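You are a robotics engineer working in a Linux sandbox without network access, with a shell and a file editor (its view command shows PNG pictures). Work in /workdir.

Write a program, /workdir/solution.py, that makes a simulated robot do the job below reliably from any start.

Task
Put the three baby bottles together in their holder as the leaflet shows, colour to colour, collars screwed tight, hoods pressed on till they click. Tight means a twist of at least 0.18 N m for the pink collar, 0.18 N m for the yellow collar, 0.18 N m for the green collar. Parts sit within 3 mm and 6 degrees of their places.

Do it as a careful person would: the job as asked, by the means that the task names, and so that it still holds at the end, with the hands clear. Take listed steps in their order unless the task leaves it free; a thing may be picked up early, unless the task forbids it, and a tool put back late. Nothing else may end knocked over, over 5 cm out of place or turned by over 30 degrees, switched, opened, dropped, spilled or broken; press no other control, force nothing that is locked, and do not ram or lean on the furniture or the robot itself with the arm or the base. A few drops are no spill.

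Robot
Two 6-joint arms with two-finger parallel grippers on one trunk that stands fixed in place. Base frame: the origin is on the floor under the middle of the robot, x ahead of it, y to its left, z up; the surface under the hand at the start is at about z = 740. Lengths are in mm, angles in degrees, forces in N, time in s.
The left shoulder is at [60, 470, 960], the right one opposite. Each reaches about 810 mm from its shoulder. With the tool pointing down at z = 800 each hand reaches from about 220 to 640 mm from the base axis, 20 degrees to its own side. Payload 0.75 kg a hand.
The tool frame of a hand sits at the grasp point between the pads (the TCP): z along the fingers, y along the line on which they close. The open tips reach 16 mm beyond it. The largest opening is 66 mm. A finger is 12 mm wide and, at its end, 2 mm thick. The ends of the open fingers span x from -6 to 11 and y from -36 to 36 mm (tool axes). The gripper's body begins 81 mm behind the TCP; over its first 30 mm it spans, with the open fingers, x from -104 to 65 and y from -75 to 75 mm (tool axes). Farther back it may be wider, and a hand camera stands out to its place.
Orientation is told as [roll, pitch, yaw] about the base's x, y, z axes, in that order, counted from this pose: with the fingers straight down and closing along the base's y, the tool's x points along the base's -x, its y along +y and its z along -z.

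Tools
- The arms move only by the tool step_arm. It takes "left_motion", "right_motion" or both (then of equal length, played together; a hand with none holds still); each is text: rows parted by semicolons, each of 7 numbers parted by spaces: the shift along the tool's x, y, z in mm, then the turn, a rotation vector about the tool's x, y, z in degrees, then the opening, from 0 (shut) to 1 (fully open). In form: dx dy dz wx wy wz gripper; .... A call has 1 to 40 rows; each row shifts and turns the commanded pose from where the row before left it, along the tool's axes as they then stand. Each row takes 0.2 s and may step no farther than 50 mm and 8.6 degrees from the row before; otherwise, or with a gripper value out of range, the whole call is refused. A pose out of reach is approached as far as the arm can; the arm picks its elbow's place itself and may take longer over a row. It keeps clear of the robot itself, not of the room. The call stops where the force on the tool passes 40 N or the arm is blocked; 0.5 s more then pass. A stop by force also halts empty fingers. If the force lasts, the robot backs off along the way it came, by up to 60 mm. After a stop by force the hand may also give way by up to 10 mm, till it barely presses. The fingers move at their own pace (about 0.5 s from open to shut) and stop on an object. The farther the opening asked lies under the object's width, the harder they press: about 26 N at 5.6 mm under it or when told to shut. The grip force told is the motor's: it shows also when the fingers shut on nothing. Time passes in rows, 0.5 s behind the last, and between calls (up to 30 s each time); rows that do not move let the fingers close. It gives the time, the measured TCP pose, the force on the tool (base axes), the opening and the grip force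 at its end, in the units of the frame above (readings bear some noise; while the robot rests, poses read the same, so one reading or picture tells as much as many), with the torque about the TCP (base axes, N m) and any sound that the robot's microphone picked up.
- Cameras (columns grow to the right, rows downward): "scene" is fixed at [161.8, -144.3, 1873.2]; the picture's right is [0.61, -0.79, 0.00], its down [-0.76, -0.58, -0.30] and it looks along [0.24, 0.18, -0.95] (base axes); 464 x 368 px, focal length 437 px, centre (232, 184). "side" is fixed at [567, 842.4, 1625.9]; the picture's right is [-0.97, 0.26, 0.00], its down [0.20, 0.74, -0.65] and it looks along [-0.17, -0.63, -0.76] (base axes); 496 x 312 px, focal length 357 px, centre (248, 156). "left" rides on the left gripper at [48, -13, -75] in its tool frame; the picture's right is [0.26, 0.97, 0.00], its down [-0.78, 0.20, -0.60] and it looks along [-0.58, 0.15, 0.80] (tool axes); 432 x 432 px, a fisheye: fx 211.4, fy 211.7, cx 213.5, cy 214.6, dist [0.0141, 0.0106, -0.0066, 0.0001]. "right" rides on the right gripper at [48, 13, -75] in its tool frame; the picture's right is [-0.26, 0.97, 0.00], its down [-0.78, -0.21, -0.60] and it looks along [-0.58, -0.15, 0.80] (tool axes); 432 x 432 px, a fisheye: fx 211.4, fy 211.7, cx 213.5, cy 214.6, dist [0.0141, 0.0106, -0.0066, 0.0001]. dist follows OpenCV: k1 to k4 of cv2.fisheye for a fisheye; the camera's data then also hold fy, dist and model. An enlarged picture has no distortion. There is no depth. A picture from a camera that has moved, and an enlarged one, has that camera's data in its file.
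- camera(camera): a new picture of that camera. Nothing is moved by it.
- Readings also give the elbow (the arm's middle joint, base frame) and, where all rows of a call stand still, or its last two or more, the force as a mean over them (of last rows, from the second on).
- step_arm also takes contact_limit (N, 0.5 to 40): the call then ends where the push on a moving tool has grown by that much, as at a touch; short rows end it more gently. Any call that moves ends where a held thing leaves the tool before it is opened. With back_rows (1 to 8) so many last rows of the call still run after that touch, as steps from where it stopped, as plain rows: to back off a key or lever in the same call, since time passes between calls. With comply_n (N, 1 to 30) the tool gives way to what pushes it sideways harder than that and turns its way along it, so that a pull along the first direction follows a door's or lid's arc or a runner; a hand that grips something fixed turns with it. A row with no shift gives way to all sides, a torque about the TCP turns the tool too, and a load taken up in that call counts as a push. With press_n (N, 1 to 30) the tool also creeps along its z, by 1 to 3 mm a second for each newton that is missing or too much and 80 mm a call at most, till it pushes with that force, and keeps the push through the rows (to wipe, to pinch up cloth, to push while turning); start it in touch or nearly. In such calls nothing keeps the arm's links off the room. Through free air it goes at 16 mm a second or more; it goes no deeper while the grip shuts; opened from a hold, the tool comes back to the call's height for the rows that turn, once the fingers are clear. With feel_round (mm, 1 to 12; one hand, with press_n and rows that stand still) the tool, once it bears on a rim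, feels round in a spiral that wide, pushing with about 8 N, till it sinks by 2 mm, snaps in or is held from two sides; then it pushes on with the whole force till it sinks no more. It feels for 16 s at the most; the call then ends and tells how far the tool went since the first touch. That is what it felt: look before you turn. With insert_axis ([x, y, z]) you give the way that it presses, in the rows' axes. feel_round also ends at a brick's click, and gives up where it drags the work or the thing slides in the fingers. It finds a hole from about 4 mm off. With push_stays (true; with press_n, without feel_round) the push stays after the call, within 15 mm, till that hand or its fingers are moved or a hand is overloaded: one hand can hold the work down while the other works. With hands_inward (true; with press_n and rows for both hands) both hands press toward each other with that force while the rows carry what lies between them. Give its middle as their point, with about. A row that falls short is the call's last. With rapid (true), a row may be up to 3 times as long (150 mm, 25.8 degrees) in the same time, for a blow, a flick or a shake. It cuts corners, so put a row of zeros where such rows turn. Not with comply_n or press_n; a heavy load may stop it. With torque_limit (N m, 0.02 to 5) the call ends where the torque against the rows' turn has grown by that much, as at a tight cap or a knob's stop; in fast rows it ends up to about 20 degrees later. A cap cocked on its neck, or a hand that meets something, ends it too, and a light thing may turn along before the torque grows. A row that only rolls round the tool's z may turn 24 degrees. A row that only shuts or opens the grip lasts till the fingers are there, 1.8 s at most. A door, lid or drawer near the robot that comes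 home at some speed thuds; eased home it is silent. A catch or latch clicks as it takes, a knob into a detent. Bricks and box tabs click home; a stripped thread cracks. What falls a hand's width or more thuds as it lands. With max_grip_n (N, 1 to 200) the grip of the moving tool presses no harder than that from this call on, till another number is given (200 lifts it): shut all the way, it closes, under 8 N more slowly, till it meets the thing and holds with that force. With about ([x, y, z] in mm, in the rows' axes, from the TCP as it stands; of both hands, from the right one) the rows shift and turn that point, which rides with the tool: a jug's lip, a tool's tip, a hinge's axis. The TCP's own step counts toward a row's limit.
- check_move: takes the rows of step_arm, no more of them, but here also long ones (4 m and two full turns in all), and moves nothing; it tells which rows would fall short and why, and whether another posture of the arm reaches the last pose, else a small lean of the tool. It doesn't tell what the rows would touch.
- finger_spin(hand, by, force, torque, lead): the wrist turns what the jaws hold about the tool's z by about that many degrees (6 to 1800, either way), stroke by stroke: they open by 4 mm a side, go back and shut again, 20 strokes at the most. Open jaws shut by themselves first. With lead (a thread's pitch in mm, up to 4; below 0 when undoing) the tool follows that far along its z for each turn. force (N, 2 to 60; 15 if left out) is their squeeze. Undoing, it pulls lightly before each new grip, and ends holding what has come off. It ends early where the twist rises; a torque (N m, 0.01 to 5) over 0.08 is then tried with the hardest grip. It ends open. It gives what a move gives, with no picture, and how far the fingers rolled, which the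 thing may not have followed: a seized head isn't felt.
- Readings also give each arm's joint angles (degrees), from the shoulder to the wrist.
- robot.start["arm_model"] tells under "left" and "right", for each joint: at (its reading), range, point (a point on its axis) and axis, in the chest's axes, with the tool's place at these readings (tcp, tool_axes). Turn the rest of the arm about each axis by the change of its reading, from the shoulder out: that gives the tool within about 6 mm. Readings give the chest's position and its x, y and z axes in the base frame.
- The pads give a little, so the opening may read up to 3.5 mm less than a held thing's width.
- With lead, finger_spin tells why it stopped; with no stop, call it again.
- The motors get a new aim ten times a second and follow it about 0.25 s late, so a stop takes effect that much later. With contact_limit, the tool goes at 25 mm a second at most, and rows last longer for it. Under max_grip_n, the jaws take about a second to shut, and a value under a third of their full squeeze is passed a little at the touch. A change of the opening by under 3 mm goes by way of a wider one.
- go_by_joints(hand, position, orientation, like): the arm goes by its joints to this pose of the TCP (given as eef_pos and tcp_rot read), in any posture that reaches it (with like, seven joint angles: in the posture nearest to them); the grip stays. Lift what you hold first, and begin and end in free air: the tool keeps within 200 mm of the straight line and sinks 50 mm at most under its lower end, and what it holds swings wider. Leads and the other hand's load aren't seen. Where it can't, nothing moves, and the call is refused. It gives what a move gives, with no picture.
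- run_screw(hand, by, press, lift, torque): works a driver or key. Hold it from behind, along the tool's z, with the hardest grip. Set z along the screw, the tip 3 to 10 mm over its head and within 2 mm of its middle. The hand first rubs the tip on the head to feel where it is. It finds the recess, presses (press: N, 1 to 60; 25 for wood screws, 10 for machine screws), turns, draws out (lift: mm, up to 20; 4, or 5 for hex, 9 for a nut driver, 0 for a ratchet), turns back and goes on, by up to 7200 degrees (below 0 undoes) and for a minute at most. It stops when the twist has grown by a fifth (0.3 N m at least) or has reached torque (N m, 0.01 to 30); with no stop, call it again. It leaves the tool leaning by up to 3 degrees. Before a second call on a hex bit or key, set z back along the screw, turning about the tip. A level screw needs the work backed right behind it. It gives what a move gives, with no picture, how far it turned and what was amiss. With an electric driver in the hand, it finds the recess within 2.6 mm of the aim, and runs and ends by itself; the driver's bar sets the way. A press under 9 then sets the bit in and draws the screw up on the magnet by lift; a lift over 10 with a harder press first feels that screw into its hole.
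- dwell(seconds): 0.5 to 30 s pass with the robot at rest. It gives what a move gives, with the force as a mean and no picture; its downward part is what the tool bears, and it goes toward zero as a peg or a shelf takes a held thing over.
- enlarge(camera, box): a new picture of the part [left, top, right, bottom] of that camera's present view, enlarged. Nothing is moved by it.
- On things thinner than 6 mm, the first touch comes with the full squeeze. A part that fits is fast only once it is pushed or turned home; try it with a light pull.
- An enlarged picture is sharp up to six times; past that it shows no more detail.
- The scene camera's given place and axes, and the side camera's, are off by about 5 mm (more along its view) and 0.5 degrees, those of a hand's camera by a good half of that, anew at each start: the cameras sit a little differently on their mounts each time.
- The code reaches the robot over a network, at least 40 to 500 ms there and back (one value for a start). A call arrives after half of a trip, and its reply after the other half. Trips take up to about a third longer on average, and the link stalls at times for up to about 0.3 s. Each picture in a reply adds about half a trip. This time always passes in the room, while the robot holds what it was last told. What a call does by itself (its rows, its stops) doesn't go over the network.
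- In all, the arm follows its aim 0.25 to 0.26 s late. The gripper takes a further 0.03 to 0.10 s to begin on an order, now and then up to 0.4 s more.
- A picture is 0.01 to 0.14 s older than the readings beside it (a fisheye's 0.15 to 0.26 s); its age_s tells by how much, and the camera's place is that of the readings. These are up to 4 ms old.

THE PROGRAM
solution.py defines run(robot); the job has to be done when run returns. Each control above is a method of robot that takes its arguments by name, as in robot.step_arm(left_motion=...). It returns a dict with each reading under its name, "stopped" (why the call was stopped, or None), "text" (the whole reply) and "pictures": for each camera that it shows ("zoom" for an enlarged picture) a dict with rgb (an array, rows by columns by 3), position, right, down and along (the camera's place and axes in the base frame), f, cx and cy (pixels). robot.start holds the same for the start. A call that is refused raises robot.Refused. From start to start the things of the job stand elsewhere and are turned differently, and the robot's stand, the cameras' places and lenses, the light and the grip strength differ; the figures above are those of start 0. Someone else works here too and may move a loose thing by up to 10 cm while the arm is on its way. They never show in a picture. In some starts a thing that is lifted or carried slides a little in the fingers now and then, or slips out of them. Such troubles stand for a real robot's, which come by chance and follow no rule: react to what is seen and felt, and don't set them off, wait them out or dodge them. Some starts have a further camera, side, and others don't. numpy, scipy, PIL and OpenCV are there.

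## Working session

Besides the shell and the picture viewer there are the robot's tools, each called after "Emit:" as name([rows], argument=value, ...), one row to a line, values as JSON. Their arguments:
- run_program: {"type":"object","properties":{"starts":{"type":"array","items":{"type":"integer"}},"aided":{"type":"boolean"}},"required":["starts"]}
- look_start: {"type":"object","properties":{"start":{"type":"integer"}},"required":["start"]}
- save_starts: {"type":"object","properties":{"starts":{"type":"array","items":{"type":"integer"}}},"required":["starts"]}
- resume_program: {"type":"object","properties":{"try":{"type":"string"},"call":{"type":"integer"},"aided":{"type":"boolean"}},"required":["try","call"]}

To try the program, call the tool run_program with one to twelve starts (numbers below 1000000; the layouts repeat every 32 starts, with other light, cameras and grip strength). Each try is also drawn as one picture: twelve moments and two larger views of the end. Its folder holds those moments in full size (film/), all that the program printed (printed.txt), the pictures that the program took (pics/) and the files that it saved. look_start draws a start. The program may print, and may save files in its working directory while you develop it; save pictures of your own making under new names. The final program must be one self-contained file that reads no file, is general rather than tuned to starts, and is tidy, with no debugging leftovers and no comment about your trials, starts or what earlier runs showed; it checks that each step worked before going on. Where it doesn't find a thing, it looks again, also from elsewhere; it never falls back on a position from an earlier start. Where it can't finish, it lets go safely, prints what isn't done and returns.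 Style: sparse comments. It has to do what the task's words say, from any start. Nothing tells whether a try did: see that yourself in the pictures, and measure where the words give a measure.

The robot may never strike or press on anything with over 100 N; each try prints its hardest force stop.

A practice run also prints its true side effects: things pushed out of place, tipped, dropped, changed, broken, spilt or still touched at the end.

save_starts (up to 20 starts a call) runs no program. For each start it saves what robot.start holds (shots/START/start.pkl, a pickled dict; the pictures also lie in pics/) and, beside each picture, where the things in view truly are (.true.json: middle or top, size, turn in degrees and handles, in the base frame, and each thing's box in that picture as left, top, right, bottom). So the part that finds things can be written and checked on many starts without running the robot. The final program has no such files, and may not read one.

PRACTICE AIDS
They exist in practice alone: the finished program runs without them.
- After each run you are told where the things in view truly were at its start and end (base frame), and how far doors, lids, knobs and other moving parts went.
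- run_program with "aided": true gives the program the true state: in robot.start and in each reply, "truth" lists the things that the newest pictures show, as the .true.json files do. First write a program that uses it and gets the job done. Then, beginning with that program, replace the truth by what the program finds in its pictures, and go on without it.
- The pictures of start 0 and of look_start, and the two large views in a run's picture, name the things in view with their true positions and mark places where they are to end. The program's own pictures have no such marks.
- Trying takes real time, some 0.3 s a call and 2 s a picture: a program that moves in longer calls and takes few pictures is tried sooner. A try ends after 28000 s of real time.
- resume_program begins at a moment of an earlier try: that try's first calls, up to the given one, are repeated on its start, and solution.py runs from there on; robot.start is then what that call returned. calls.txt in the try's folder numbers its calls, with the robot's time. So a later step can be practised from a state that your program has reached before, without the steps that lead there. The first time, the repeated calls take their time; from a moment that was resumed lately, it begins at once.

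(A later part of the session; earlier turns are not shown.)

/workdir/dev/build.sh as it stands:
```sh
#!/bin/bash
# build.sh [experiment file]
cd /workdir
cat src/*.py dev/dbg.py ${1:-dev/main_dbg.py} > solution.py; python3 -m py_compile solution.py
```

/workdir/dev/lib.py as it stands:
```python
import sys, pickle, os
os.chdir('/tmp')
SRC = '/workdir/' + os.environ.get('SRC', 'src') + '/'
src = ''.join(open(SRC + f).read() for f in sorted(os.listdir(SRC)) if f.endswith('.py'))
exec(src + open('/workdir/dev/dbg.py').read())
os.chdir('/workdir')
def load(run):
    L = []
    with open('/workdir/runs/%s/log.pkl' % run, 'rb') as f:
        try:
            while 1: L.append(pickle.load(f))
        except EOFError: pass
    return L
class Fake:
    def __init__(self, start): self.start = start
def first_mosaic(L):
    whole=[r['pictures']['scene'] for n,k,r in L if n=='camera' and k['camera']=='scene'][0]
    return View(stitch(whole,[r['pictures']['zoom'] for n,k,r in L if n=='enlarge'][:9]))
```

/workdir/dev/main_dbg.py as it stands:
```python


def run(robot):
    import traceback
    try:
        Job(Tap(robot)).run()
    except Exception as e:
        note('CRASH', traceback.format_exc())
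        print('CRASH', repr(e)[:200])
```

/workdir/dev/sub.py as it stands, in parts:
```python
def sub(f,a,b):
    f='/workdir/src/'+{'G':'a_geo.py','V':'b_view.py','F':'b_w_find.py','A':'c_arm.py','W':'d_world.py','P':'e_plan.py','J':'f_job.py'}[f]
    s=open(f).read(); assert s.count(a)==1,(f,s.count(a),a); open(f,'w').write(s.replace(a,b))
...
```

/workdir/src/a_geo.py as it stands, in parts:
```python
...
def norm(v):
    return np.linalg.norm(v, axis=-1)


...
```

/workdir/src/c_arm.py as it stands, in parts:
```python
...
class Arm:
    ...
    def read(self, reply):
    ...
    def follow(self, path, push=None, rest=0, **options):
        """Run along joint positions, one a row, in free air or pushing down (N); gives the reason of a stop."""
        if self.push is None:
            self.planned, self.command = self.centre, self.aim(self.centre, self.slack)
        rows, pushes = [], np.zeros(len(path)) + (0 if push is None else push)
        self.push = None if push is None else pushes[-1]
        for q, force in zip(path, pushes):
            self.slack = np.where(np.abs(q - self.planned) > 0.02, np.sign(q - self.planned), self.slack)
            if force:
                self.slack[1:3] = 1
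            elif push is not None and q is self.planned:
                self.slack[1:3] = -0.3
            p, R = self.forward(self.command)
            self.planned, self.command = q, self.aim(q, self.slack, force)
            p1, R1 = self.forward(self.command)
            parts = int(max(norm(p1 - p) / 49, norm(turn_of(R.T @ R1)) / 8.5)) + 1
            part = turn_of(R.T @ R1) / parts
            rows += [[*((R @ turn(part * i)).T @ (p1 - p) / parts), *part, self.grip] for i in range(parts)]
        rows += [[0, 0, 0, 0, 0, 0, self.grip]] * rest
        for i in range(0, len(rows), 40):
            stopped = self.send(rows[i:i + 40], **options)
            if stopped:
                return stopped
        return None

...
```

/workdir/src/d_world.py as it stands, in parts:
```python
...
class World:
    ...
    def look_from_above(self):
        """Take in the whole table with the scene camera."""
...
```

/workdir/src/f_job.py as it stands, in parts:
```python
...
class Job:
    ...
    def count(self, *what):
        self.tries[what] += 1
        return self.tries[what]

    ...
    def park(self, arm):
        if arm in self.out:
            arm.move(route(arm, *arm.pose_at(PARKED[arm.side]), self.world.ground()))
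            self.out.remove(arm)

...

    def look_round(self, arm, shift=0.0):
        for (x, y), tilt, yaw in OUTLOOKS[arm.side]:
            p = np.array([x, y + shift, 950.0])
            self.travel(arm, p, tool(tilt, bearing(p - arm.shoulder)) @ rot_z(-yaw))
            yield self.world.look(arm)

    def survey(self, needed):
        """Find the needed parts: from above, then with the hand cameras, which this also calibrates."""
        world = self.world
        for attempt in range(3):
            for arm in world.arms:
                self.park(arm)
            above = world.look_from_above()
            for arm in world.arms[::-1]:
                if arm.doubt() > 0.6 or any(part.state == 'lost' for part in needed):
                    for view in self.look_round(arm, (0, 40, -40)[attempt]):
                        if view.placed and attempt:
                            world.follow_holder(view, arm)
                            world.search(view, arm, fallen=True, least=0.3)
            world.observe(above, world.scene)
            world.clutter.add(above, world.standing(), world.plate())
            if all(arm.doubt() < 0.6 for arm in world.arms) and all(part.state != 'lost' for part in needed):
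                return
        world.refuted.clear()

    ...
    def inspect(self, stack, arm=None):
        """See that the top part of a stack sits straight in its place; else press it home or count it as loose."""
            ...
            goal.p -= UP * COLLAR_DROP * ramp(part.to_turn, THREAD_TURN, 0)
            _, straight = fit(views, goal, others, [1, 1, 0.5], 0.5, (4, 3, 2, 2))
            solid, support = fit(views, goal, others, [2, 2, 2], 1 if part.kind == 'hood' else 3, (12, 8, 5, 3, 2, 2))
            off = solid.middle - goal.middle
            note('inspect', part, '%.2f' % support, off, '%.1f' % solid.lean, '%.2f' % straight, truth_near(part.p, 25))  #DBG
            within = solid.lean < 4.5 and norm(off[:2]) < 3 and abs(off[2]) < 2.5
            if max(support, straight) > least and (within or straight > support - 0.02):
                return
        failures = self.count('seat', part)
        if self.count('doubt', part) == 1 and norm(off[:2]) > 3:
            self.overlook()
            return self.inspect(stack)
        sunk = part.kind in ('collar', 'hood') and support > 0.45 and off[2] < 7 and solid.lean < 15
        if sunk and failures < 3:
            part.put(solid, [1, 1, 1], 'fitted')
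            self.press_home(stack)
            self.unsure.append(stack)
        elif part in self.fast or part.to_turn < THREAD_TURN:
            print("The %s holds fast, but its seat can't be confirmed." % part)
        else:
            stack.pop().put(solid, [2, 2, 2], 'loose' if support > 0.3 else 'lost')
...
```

```bash
cd /workdir; cat dev/sub.py; python3 - <<'E'
exec(open('dev/sub.py').read())
sub('J', """        failures = self.count('seat', part)
        if self.count('doubt', part) == 1 and norm(off[:2]) > 3:
            self.overlook()
            return self.inspect(stack)
""", """        if norm(off[:2]) > 3 and self.count('doubt', part) == 1:
            self.overlook()
            return self.inspect(stack)
        failures = self.count('seat', part)
""")
sub('J', """    def look_round(self, arm, shift=0.0):""", """    def overlook(self):
        for arm in self.world.arms:
            self.park(arm)
        return self.world.look_from_above()

    def look_round(self, arm, shift=0.0):""")
sub('J', """            for arm in world.arms:
                self.park(arm)
            above = world.look_from_above()
""", """            above = self.overlook()
""")
sub('J', """            for arm in world.arms:
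                self.park(arm)
            world.look_from_above()
        if isinstance""", """            self.overlook()
        if isinstance""")
sub('A', """            if force:
                self.slack[1:3] = 1
            elif push is not None and q is self.planned:
                self.slack[1:3] = -0.3
""", """            if force or np.ndim(push):
                self.slack[1:3] = 1 if force else -0.3
""")
E
diff -r src_028 src; cat dev/fake.py | head -80
```

```text
def sub(f,a,b):
    f='/workdir/src/'+{'G':'a_geo.py','V':'b_view.py','F':'b_w_find.py','A':'c_arm.py','W':'d_world.py','P':'e_plan.py','J':'f_job.py'}[f]
    s=open(f).read(); assert s.count(a)==1,(f,s.count(a),a); open(f,'w').write(s.replace(a,b))
def between(f,a,z,b):
    f='/workdir/src/'+{'G':'a_geo.py','V':'b_view.py','F':'b_w_find.py','A':'c_arm.py','W':'d_world.py','P':'e_plan.py','J':'f_job.py'}[f]
    s=open(f).read(); assert s.count(a)==1,(f,s.count(a),a); i=s.index(a); j=s.index(z,i+1) if z else len(s); open(f,'w').write(s[:i]+b+s[j:])
diff -r src_028/a_geo.py src/a_geo.py
86c86
<     """A solid of revolution; the profile (r, z) runs from the axis outward, up and back."""
---
>     """A solid of revolution; the profile (r, z) runs from the axis outward, up and back, and its wall may bear a band."""
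88c88,89
<     def __init__(self, profile):
---
>     def __init__(self, profile, band=()):
>         self.band = band
123a125,129
>         for z, inward in zip(self.band, (1, -1)):
>             a = np.arange(-np.pi / 2, np.pi / 2, step / self.radius)
>             a = a[np.ptp(self.band) * (rho * np.cos(a) - self.radius) > 0.4 * step * norm(eye - UP * z)] + facing
>             around = heading(np.degrees(a))
>             rows.append(np.c_[around * self.radius + UP * z, np.cross(UP, around), np.tile(UP * inward, (len(a), 1))])
131c137
<                      (19.3, 104), (17, 104), (17, 88), (0, 88)]),
---
>                      (19.3, 104), (17, 104), (17, 88), (0, 88)], band=(63.5, 74)),
diff -r src_028/b_w_find.py src/b_w_find.py
151c151
<     band, wall = (bottle.p + (around + UP * z) @ bottle.R.T for z in (68.5, 52))
---
>     band, wall = (bottle.p + (around + UP * z) @ bottle.R.T for z in (np.mean(bottle.shape.band), 52))
diff -r src_028/c_arm.py src/c_arm.py
213c213,214
<             self.slack[1:3] = 1 if force else self.slack[1:3]
---
>             if force or np.ndim(push):
>                 self.slack[1:3] = 1 if force else -0.3
232,237c233,236
<     def press(self, force, rows=4):
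<         """Push straight down from where the tool is."""
<         self.planned = self.q
<         if self.push is not None:
<             self.slack[1:3] = 0
<         return self.follow([self.q] * rows, np.linspace(self.push or 0, force, rows + 1)[1:], rest=3 * (force > 0))
---
>     def press(self, force, rows=4, at=None):
>         """Push straight down from where the tool is, or from the joint positions at."""
>         self.planned = self.q if at is None else at
>         return self.follow([self.planned] * rows, np.linspace(self.push or 0, force, rows + 1)[1:], rest=3)
241c240,241
<             self.press(0)
---
>             self.planned = self.q
>             self.follow([self.q] * 4, np.linspace(self.push, 0, 5)[1:])
259a260
>         misses = 0
262a264,266
>             misses = misses + 1 if attempt and norm(off) > 6 else 0
>             if misses > (attempt < 4):
>                 raise Trouble('the %s hand is blocked' % self.side)
266,267d269
<             if attempt and norm(off) > 6:
<                 raise Trouble('the %s hand is blocked' % self.side)
diff -r src_028/d_world.py src/d_world.py
303,305c303,304
<         pivot = last.p + last.axis * options['pivot']
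<         best, support = fit([view], last, others, [1.5, 0.5, 1], [0.7, 1, 0.7], (6, 4, 2, 2), **options)
<         needed, firm = support + 0.04, (best, support)
---
>         pivot = grip_point(last)
>         fits = [fit([view], last, others, [1.5, 0.5, 1], [0.7, 1, 0.7], (6, 4, 2, 2), **options)]
309,313c308,315
<             slid, better = fit([view], guess, others, [4, 0.7, 4], [1.5, 6, 1.5], (10, 7, 5, 3, 2, 2), **options)
<             worth = better - 0.004 * norm(slid.p - last.p) - 0.002 * angle(slid.axis, last.axis)
<             if worth > needed:
<                 best, support, needed = slid, better, worth
<         note('held %.2f %.2f' % (firm[1], support), firm[0].p - last.p, turn_of(align(last.axis, firm[0].axis)), best.p - firm[0].p, turn_of(align(firm[0].axis, best.axis)))  #DBG
---
>             fits.append(fit([view], guess, others, [4, 0.7, 4], [1.5, 6, 1.5], (10, 7, 5, 3, 2, 2), **options))
>         # a pose that hides a part of the outline must not gain by that
>         lengths = np.array([len(view.outline(solid, others)[0]) + 1 for solid, _ in fits])
>         worth = [(support - 0.35) * length / lengths[0] - 0.004 * norm(grip_point(solid) - pivot)
>                  - 0.002 * angle(solid.axis, last.axis) for (solid, support), length in zip(fits, lengths)]
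>         worth[0] += 0.03
>         best, support = fits[np.argmax(worth)]
>         firm = fits[0]; note('held %.2f %.2f' % (firm[1], support), firm[0].p - last.p, turn_of(align(last.axis, firm[0].axis)), best.p - firm[0].p, turn_of(align(firm[0].axis, best.axis)))  #DBG
348d349
<             shift = (ring.p - stack[0].p) * [1, 1, 0]
350c351
<                 part.put(ring if part is stack[0] else part.at(part.p + shift), [1, 1, 0.4], 'fitted')
---
>                 part.put(ring if part is stack[0] else part.at(np.r_[ring.p[:2], part.p[2]]), [1, 1, 0.4], 'fitted')
diff -r src_028/f_job.py src/f_job.py
61a62,66
>     def overlook(self):
>         for arm in self.world.arms:
>             self.park(arm)
>         return self.world.look_from_above()
> 
72,74c77
<             for arm in world.arms:
<                 self.park(arm)
<             above = world.look_from_above()
---
>             above = self.overlook()
175,178c178,184
<             arm.move(path + arm.line(*stage, 9, over))
<             path, over = [], stage
<             off = arm.pose()[0] - stage[0]
<             if max(norm(off[:2]), off[2]) > 7:
---
>             path += arm.line(*stage, 9, over)
>             for _ in range(2):
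>                 arm.move(path)
>                 off, path = arm.pose()[0] - stage[0], arm.line(*stage, 9)
>                 if max(norm(off[:2]), off[2]) < 7:
>                     break
>             else:
179a186
>             path, over = [], stage
283a291,293
>         if norm(off[:2]) > 3 and self.count('doubt', part) == 1:
>             self.overlook()
>             return self.inspect(stack)
380,381c390,392
<     def twist(self, arm, degrees, pace, torque, lead=0.0):
<         """Turn the gripped collar about its own axis, pressing on; gives the degrees turned and the reason of a stop."""
---
>     @staticmethod
>     def circling(arm):
>         """Gives the joint positions for the present grip turned clockwise about the collar's axis."""
384,385c395,401
<         a = np.linspace(0, degrees, int(degrees / pace) + 2)[1:]
<         path = arm.joints_for(centre + rot_z(-a) @ (p - centre) - UP * a[:, None] * lead / 360, rot_z(-a) @ R)
---
>         return lambda a, drop=0: arm.joints_for(centre + rot_z(-a) @ (p - centre) - np.multiply.outer(drop, UP), rot_z(-a) @ R)
> 
>     @staticmethod
>     def twist(arm, path, torque):
>         """Turn the gripped collar, pressing on; gives the degrees turned and the reason of a stop."""
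>         before = bearing(arm.pose()[1][:, 1])
>         p, R = arm.pose(); centre = p + R @ [TIP_X, 0, TIP_Z]  #DBG
387,388c403,404
<         turned = (bearing(R[:, 1]) - bearing(arm.pose()[1][:, 1]) + 20) % 360 - 20
<         note('twist', degrees, 'turned %.0f' % turned, 'F', arm.force, 'T', np.round(arm.torque * 100), arm.pose()[0] + arm.pose()[1] @ R.T @ (centre - p) - centre, stopped and stopped[:60])  #DBG
---
>         turned = (before - bearing(arm.pose()[1][:, 1]) + 20) % 360 - 20
>         note('twist', len(path), 'turned %.0f' % turned, 'F', arm.force, 'T', np.round(arm.torque * 100), arm.pose()[0] + arm.pose()[1] @ R.T @ (centre - p) - centre, stopped and stopped[:60])  #DBG
398c414,415
<     def bear_down(self, arm, load):
---
>     @staticmethod
>     def bear_down(arm, at, load):
402c419
<             if arm.press(push, 3):
---
>             if arm.press(push, 3, at):
414a432
>             circle, a = self.circling(arm), np.linspace(0, span, int(span / 8) + 2)[1:]
416c434
<             turned, stopped = self.twist(arm, span, 8, 0.15, THREAD_PITCH)
---
>             turned, stopped = self.twist(arm, circle(a, a * THREAD_PITCH / 360), 0.15)
421c439
<             total, stopped = 0.0, None
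---
>             circle, total, stopped = self.circling(arm), 0.0, None
423c441
<                 if not self.bear_down(arm, load):
---
>                 if not self.bear_down(arm, circle(total), load):
426c444
<                 turned, stopped = self.twist(arm, max(span - total, 25), 2.5, TIGHT)
---
>                 turned, stopped = self.twist(arm, circle(total + np.arange(2.5, max(span - total, 25) + 1, 2.5)), TIGHT)
541,543c559
<             for arm in world.arms:
<                 self.park(arm)
<             world.look_from_above()
---
>             self.overlook()
# kinematic stand-in for the robot: tests logic and planning only.  usage: fake.py layout...
exec(open('/workdir/dev/lib.py').read())
import time, traceback, json
sketch=lambda *a:None
RGB={'pink':(.85,.3,.5),'yellow':(.85,.68,.12),'green':(.2,.65,.28),'white':(.8,.78,.75),'blue':(.15,.42,.8),'amber':(.75,.45,.1)}
def render(view,solids,arm=None):
    h,w=view.blind.shape; im=np.zeros((h,w,3),np.uint8); im[:]=(95,55,33); polys=[]
    a=heading(np.arange(0,361,12))
    for s in solids:
        pr=s.shape.profile
        if s.kind=='bottle': pr=np.insert(pr,3,[(27,64),(27,73)],0)
        if ((s.middle-view.p)@view.R)[2]<5: continue
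        for (r0,z0),(r1,z1) in zip(pr,np.roll(pr,-1,0)):
            if r0==r1==0: continue
            A=s.p+(a*r0+UP*z0)@s.R.T; B=s.p+(a*r1+UP*z1)@s.R.T
            Q=np.stack([A[:-1],A[1:],B[1:],B[:-1]],1); n=unit((unit(a[:-1]+a[1:])*(z1-z0)-UP*(r1-r0))@s.R.T); c=Q.mean(1)
            col=np.array(RGB[s.colour if (s.kind=='bottle' and z0==64) else s.tint]); uv=np.round(view.project(Q).clip(-2e3,4e3)*16).astype(np.int32)
            sh=(0.72+0.28*n[:,2])*(0.2 if s.kind=='collar' and z1<=z0 and z0<24.9 and r0<22.5 else 1)
            for i in np.nonzero(np.sum(n*(view.p-c),1)>0)[0]: polys.append((norm(c[i]-view.p),uv[i],col*sh[i]*255))
    for s in solids:
        if s.kind=='collar' and s.lean<5 and s.p[2]<745: polys.append((1e5,np.round(view.project(s.p+a*24).clip(-2e3,4e3)*16).astype(np.int32),np.array([12.,8,5])))
    for d,uv,c in sorted(polys,key=lambda x:-x[0]): cv2.fillConvexPoly(im,uv,c.tolist(),cv2.LINE_8,4)
    if arm:
        p,R=arm.forward(arm.q)
        for side,pair in itertools.product((1,-1),zip(FINGER,FINGER[1:])):
            C=[(x,side*(arm.width/2+t),z) for z,lo,hi,th in pair for x in (lo+1,hi-1) for t in (0,th)]
            cv2.fillConvexPoly(im,cv2.convexHull(np.round(view.project(p+np.array(C)@R.T)).astype(np.int32)),(15,15,15))
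    return cv2.GaussianBlur(im,(0,0),0.7)
class Sim:
    Refused=type("Refused",(Exception,),{})
    def __init__(s,n,event=None):
        s.start=pickle.load(open('/workdir/shots/%d/start.pkl'%n,'rb')); s.event=event
        tr=json.load(open([os.path.join(d,f) for d,_,fs in os.walk('/workdir/shots/%d'%n) for f in fs if f.endswith('scene.true.json')][0]))
        s.T=true_solids(TRUTHS[n])
        for t in s.T:
            if getattr(t,'tilt',0)>30: m=t.middle; t.R=rot_z(t.yaw)@rot_y(75); t.p=np.r_[m[:2],0]-t.axis*34; t.p[2]+=740-t.skin()[:,2].min()
        s.held={}; s.w={'left':66,'right':66}; s.rows=0; s.calls=0; s.pics=0; s.hits={}; s.grips=0
    def step_arm(s,torque_limit=None,**k):
        (key,text),=k.items(); side=key[:-7]; arm=s.job.world.arms[side=='right']; s.calls+=1
        rows=np.array([r.split() for r in text.split(';')],float); assert len(rows)<=40 and norm(rows[:,:3]).max()<50 and norm(rows[:,3:6]).max()<8.6,rows; s.rows+=len(rows)+4
        q0=arm.q; q=arm.planned; p0,R0=arm.forward(q0); p,R=arm.forward(q); g=rows[-1,6]; r={'stopped':None}
        if np.minimum(q-JOINT_LO,JOINT_HI-q).min()<-1.5: s.hits['limit']=q.round(),[f.name for f in traceback.extract_stack()[-7:-3]]
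        if side in s.held:
            t,hp,hR=s.held[side]
            if torque_limit:
                t.turned=getattr(t,'turned',0)+(bearing(R0[:,1])-bearing(R[:,1])+20)%360-20; t.p[2]=851-min(t.turned,546)/91
                if t.turned>546: r['stopped']='torque'
            elif not hasattr(t,'turned'): t.p,t.R=p+R@hp,R@hR
            if t.kind=='hood' and abs(t.p[2]-862.5)<2: r['heard']='snap'
            if s.event and s.event(s,t,side): pass
            elif g>0:
                del s.held[side]
                if not hasattr(t,'turned'):
                    if t.lean>20: t.p[2]+=740-t.skin()[:,2].min()
                    else: t.R=np.eye(3); t.p[2]=740 if t.p[2]<746 else 740+SEATS[t.kind].height
        if g==0 and side not in s.held and s.w[side]>1:
            s.w[side]=0
            for t in s.T:
                if t.kind!='ring' and norm(grip_point(t)-p-R@pad(t.kind))<(16 if t.kind=='collar' else 5) and (t.kind!='collar' or not any(o.kind=='hood' and norm(o.p-t.p)<25 for o in s.T)):
                    s.held[side]=t,R.T@(t.p-p),R.T@t.R; s.w[side]=2*GRIPS[t.kind].radius-2.5; s.grips+=1
        elif g>0: s.w[side]=66*g
        r.update({side+'_eef_pos':p,side+'_tcp_rot':Rotation.from_matrix(R@DOWN).as_euler('xyz',degrees=True),side+'_width':s.w[side],side+'_contact_force':[0,0,arm.push or 0],side+'_torque':[0,0,0]})
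        return r
    def camera(s,camera):
        s.pics+=1; pic=dict(s.start['pictures'][camera]); v=View(pic); arm=None
        if camera!='scene':
            arm=s.job.world.arms[camera=='right']; v.p,v.R,_=arm.camera(np.zeros(20))
        else: s.big=dict(pic,rgb=np.zeros((1104,1392,3),np.uint8),f=3*pic['f'],cx=3*pic['cx'],cy=3*pic['cy']); s.big['rgb']=render(View(s.big),s.T)
        pic['rgb']=render(v,s.T,arm); s.last=pic['rgb']; return {'pictures':{camera:pic}}
    def enlarge(s,camera,box):
        l,t,r,b=[3*x for x in box]; return {'pictures':{'zoom':dict(s.big,rgb=s.big['rgb'][t:b,l:r],cx=s.big['cx']-l,cy=s.big['cy']-t)}}
TRUTHS={n:load('020_start%d'%n)[0][2]['truth'] for n in range(12)}
for n in range(12,16):
    T={}
    for d,_,fs in list(os.walk('/workdir/shots/%d'%n))+list(os.walk('/workdir/shots/%d'%(n+32))):
        for f in fs:
            if f.endswith('.true.json'):
                j=json.load(open(os.path.join(d,f)))
                for t in (j if isinstance(j,list) else j['things']): T[t['name'],round(t['centre'][0]/30),round(t['centre'][1]/30)]=t
    TRUTHS[n]=list(T.values())
```

```bash
cd /workdir; export OMP_NUM_THREADS=1 OPENBLAS_NUM_THREADS=1; dev/build.sh; (python3 dev/fake.py 0 8 2>&1 | uniq -c | tail -20) & (python3 dev/fake.py 5 12 2>&1 | uniq -c | tail -20); wait
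```

```text
      1 All three bottles are assembled.
      1 0 18 [6, 6, 6] calls 334 pics 104 sim 898s cpu 53s {} bL0 bL0 bL12 vL0 vL0 vL24 tL6 tR18 tR24 cR6 (L0:290) (L0:246) (L0:70) cR0 ^ cL12 (L0:290) (L0:245) (L0:70) cL6 (L0:290) (L0:246) (L0:70) hR0 ^ hL12 hL18 hR30
      2 Trying again: the grip on the green collar is wrong.
      1 All three bottles are assembled.
      1 8 18 [6, 6, 6] calls 417 pics 121 sim 1108s cpu 62s {'limit': (array([-40.,  65.,  11., -22.,  94.,  64.]), ['step', 'screw', 'withdraw', 'move'])} bL0 bL12 bL24 vL6 vL12 vL24 tR0 ^ tL6 tL12 tR24 cL24 (R36:114) (R36:114) (R36:114) (R36:114) (R24:80) (L24:70) (L24:70) (L24:70) cR0 ^ cL12 (L0:290) (L0:245) (L12:70) cR12 ^ cL6 (L0:290) (L0:245) (L6:70) hR0 ^ hL12 hR0 ^ hL6 hR24
      1 All three bottles are assembled.
      1 5 18 [6, 6, 6] calls 400 pics 120 sim 1074s cpu 60s {'limit': (array([-37.,  64.,  20., -16.,  88.,  64.]), ['work', 'step', 'screw', 'unhand'])} bL6 bL18 bL0 vL0 vL12 vL41 tL6 tL0 tR18 ^ tL18 cL18 (L24:120) (L24:120) (L24:120) (L24:120) (L18:55) (L18:70) cR0 ^ cL0 (L0:290) (L0:245) (L0:70) cR0 ^ cL6 (L0:290) (L6:245) (L6:70) hL30 hR0 ^ hL0 hR0 ^ hL12
      1 All three bottles are assembled.
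      1 12 18 [6, 6, 6] calls 353 pics 110 sim 915s cpu 55s {} bL0 bL12 bL6 vL12 vL6 vL6 tL12 tL0 tR0 ^ tL18 cL12 (L24:150) (L24:150) (L18:138) (L18:97) (L18:70) cR0 ^ cL6 (L0:290) (L0:245) (L0:70) cL12 (L0:290) (L6:245) (L12:70) hL18 hR18 ^ hL6 hL30
```

```bash
cd /workdir; export OMP_NUM_THREADS=1 OPENBLAS_NUM_THREADS=1; sed -n 80,200p dev/fake.py; cat dev/lib.py | head -30; (SRC=src_028 python3 dev/fake.py 8 2>&1 | uniq -c | tail -20) & (SRC=src_028 python3 dev/fake.py 5 2>&1 | uniq -c | tail -20); wait
```

```text
    TRUTHS[n]=list(T.values())
def lay(t,lean,yaw,xy=None):
    m=t.middle if xy is None else np.r_[xy,0]; t.R=rot_z(yaw)@rot_y(lean); t.p=np.r_[m[:2],0]-t.axis*t.shape.height/2; t.p[2]+=740-t.skin()[:,2].min()
def go(n,event=None,prepare=None):
    sim=Sim(n,event); prepare and prepare(sim); job=sim.job=Job(sim); t0=time.process_time(); note('=====',n); global MOVES; MOVES=[]
    try: job.run()
    except Exception: print(''.join(traceback.format_exc().splitlines(True)[-7:])); cv2.imwrite('/tmp/last.png',sim.last[...,::-1])
    print(n,len(sim.T),[len(s) for s in job.world.stacks],'calls',sim.calls,'pics',sim.pics,'sim %ds'%(sim.rows/5),'cpu %ds'%(time.process_time()-t0),sim.hits,' '.join(MOVES),flush=True)
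_note=note
def note(*a):
    _note(*a)
    if a[0]=='TAKE': MOVES.append('%s%s%d'%(a[1].kind[0],a[4][0].upper(),a[6]))
    if a[0]=='PUT' and a[2][2]<748+25*(a[1].kind!='bottle'): MOVES.append('^')
    if a[0]=='STROKE': MOVES.append('(%s%d:%d)'%(a[3][0].upper(),a[5],a[9]))
if __name__=='__main__':
    for n in sys.argv[1:]: go(int(n))
import sys, pickle, os
os.chdir('/tmp')
SRC = '/workdir/' + os.environ.get('SRC', 'src') + '/'
src = ''.join(open(SRC + f).read() for f in sorted(os.listdir(SRC)) if f.endswith('.py'))
exec(src + open('/workdir/dev/dbg.py').read())
os.chdir('/workdir')
def load(run):
    L = []
    with open('/workdir/runs/%s/log.pkl' % run, 'rb') as f:
        try:
            while 1: L.append(pickle.load(f))
        except EOFError: pass
    return L
class Fake:
    def __init__(self, start): self.start = start
def first_mosaic(L):
    whole=[r['pictures']['scene'] for n,k,r in L if n=='camera' and k['camera']=='scene'][0]
    return View(stitch(whole,[r['pictures']['zoom'] for n,k,r in L if n=='enlarge'][:9]))
      1 All three bottles are assembled.
      1 8 18 [6, 6, 6] calls 403 pics 117 sim 1086s cpu 64s {'limit': (array([-40.,  65.,  11., -22.,  94.,  64.]), ['step', 'screw', 'withdraw', 'move'])} bL12 bL0 bL24 vL6 vL12 vL24 tR0 ^ tL12 tL6 tR24 cL24 (R30:108) (R36:114) (R36:114) (R36:114) (R24:84) (L24:70) cR0 ^ cL12 (L0:290) (L0:245) (L12:70) cR12 ^ cL6 (L0:290) (L0:245) (L6:70) hR0 ^ hL12 hR0 ^ hL6 hR24
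      1 All three bottles are assembled.
      1 5 18 [6, 6, 6] calls 399 pics 120 sim 1074s cpu 67s {'limit': (array([-37.,  65.,  18., -16.,  89.,  63.]), ['work', 'step', 'screw', 'unhand'])} bL6 bL18 bL0 vL12 vL0 vL41 tL0 tL6 tR18 ^ tL18 cL18 (L24:120) (L24:120) (L24:120) (L24:120) (L18:55) (L18:70) cR0 ^ cL0 (L0:290) (L0:245) (L0:70) cR0 ^ cL6 (L0:290) (L6:245) (L6:70) hL30 hR0 ^ hL0 hR0 ^ hL12
```

```bash
cd /workdir; dev/build.sh; cp -r src src_029
```

```text
(no output)
```

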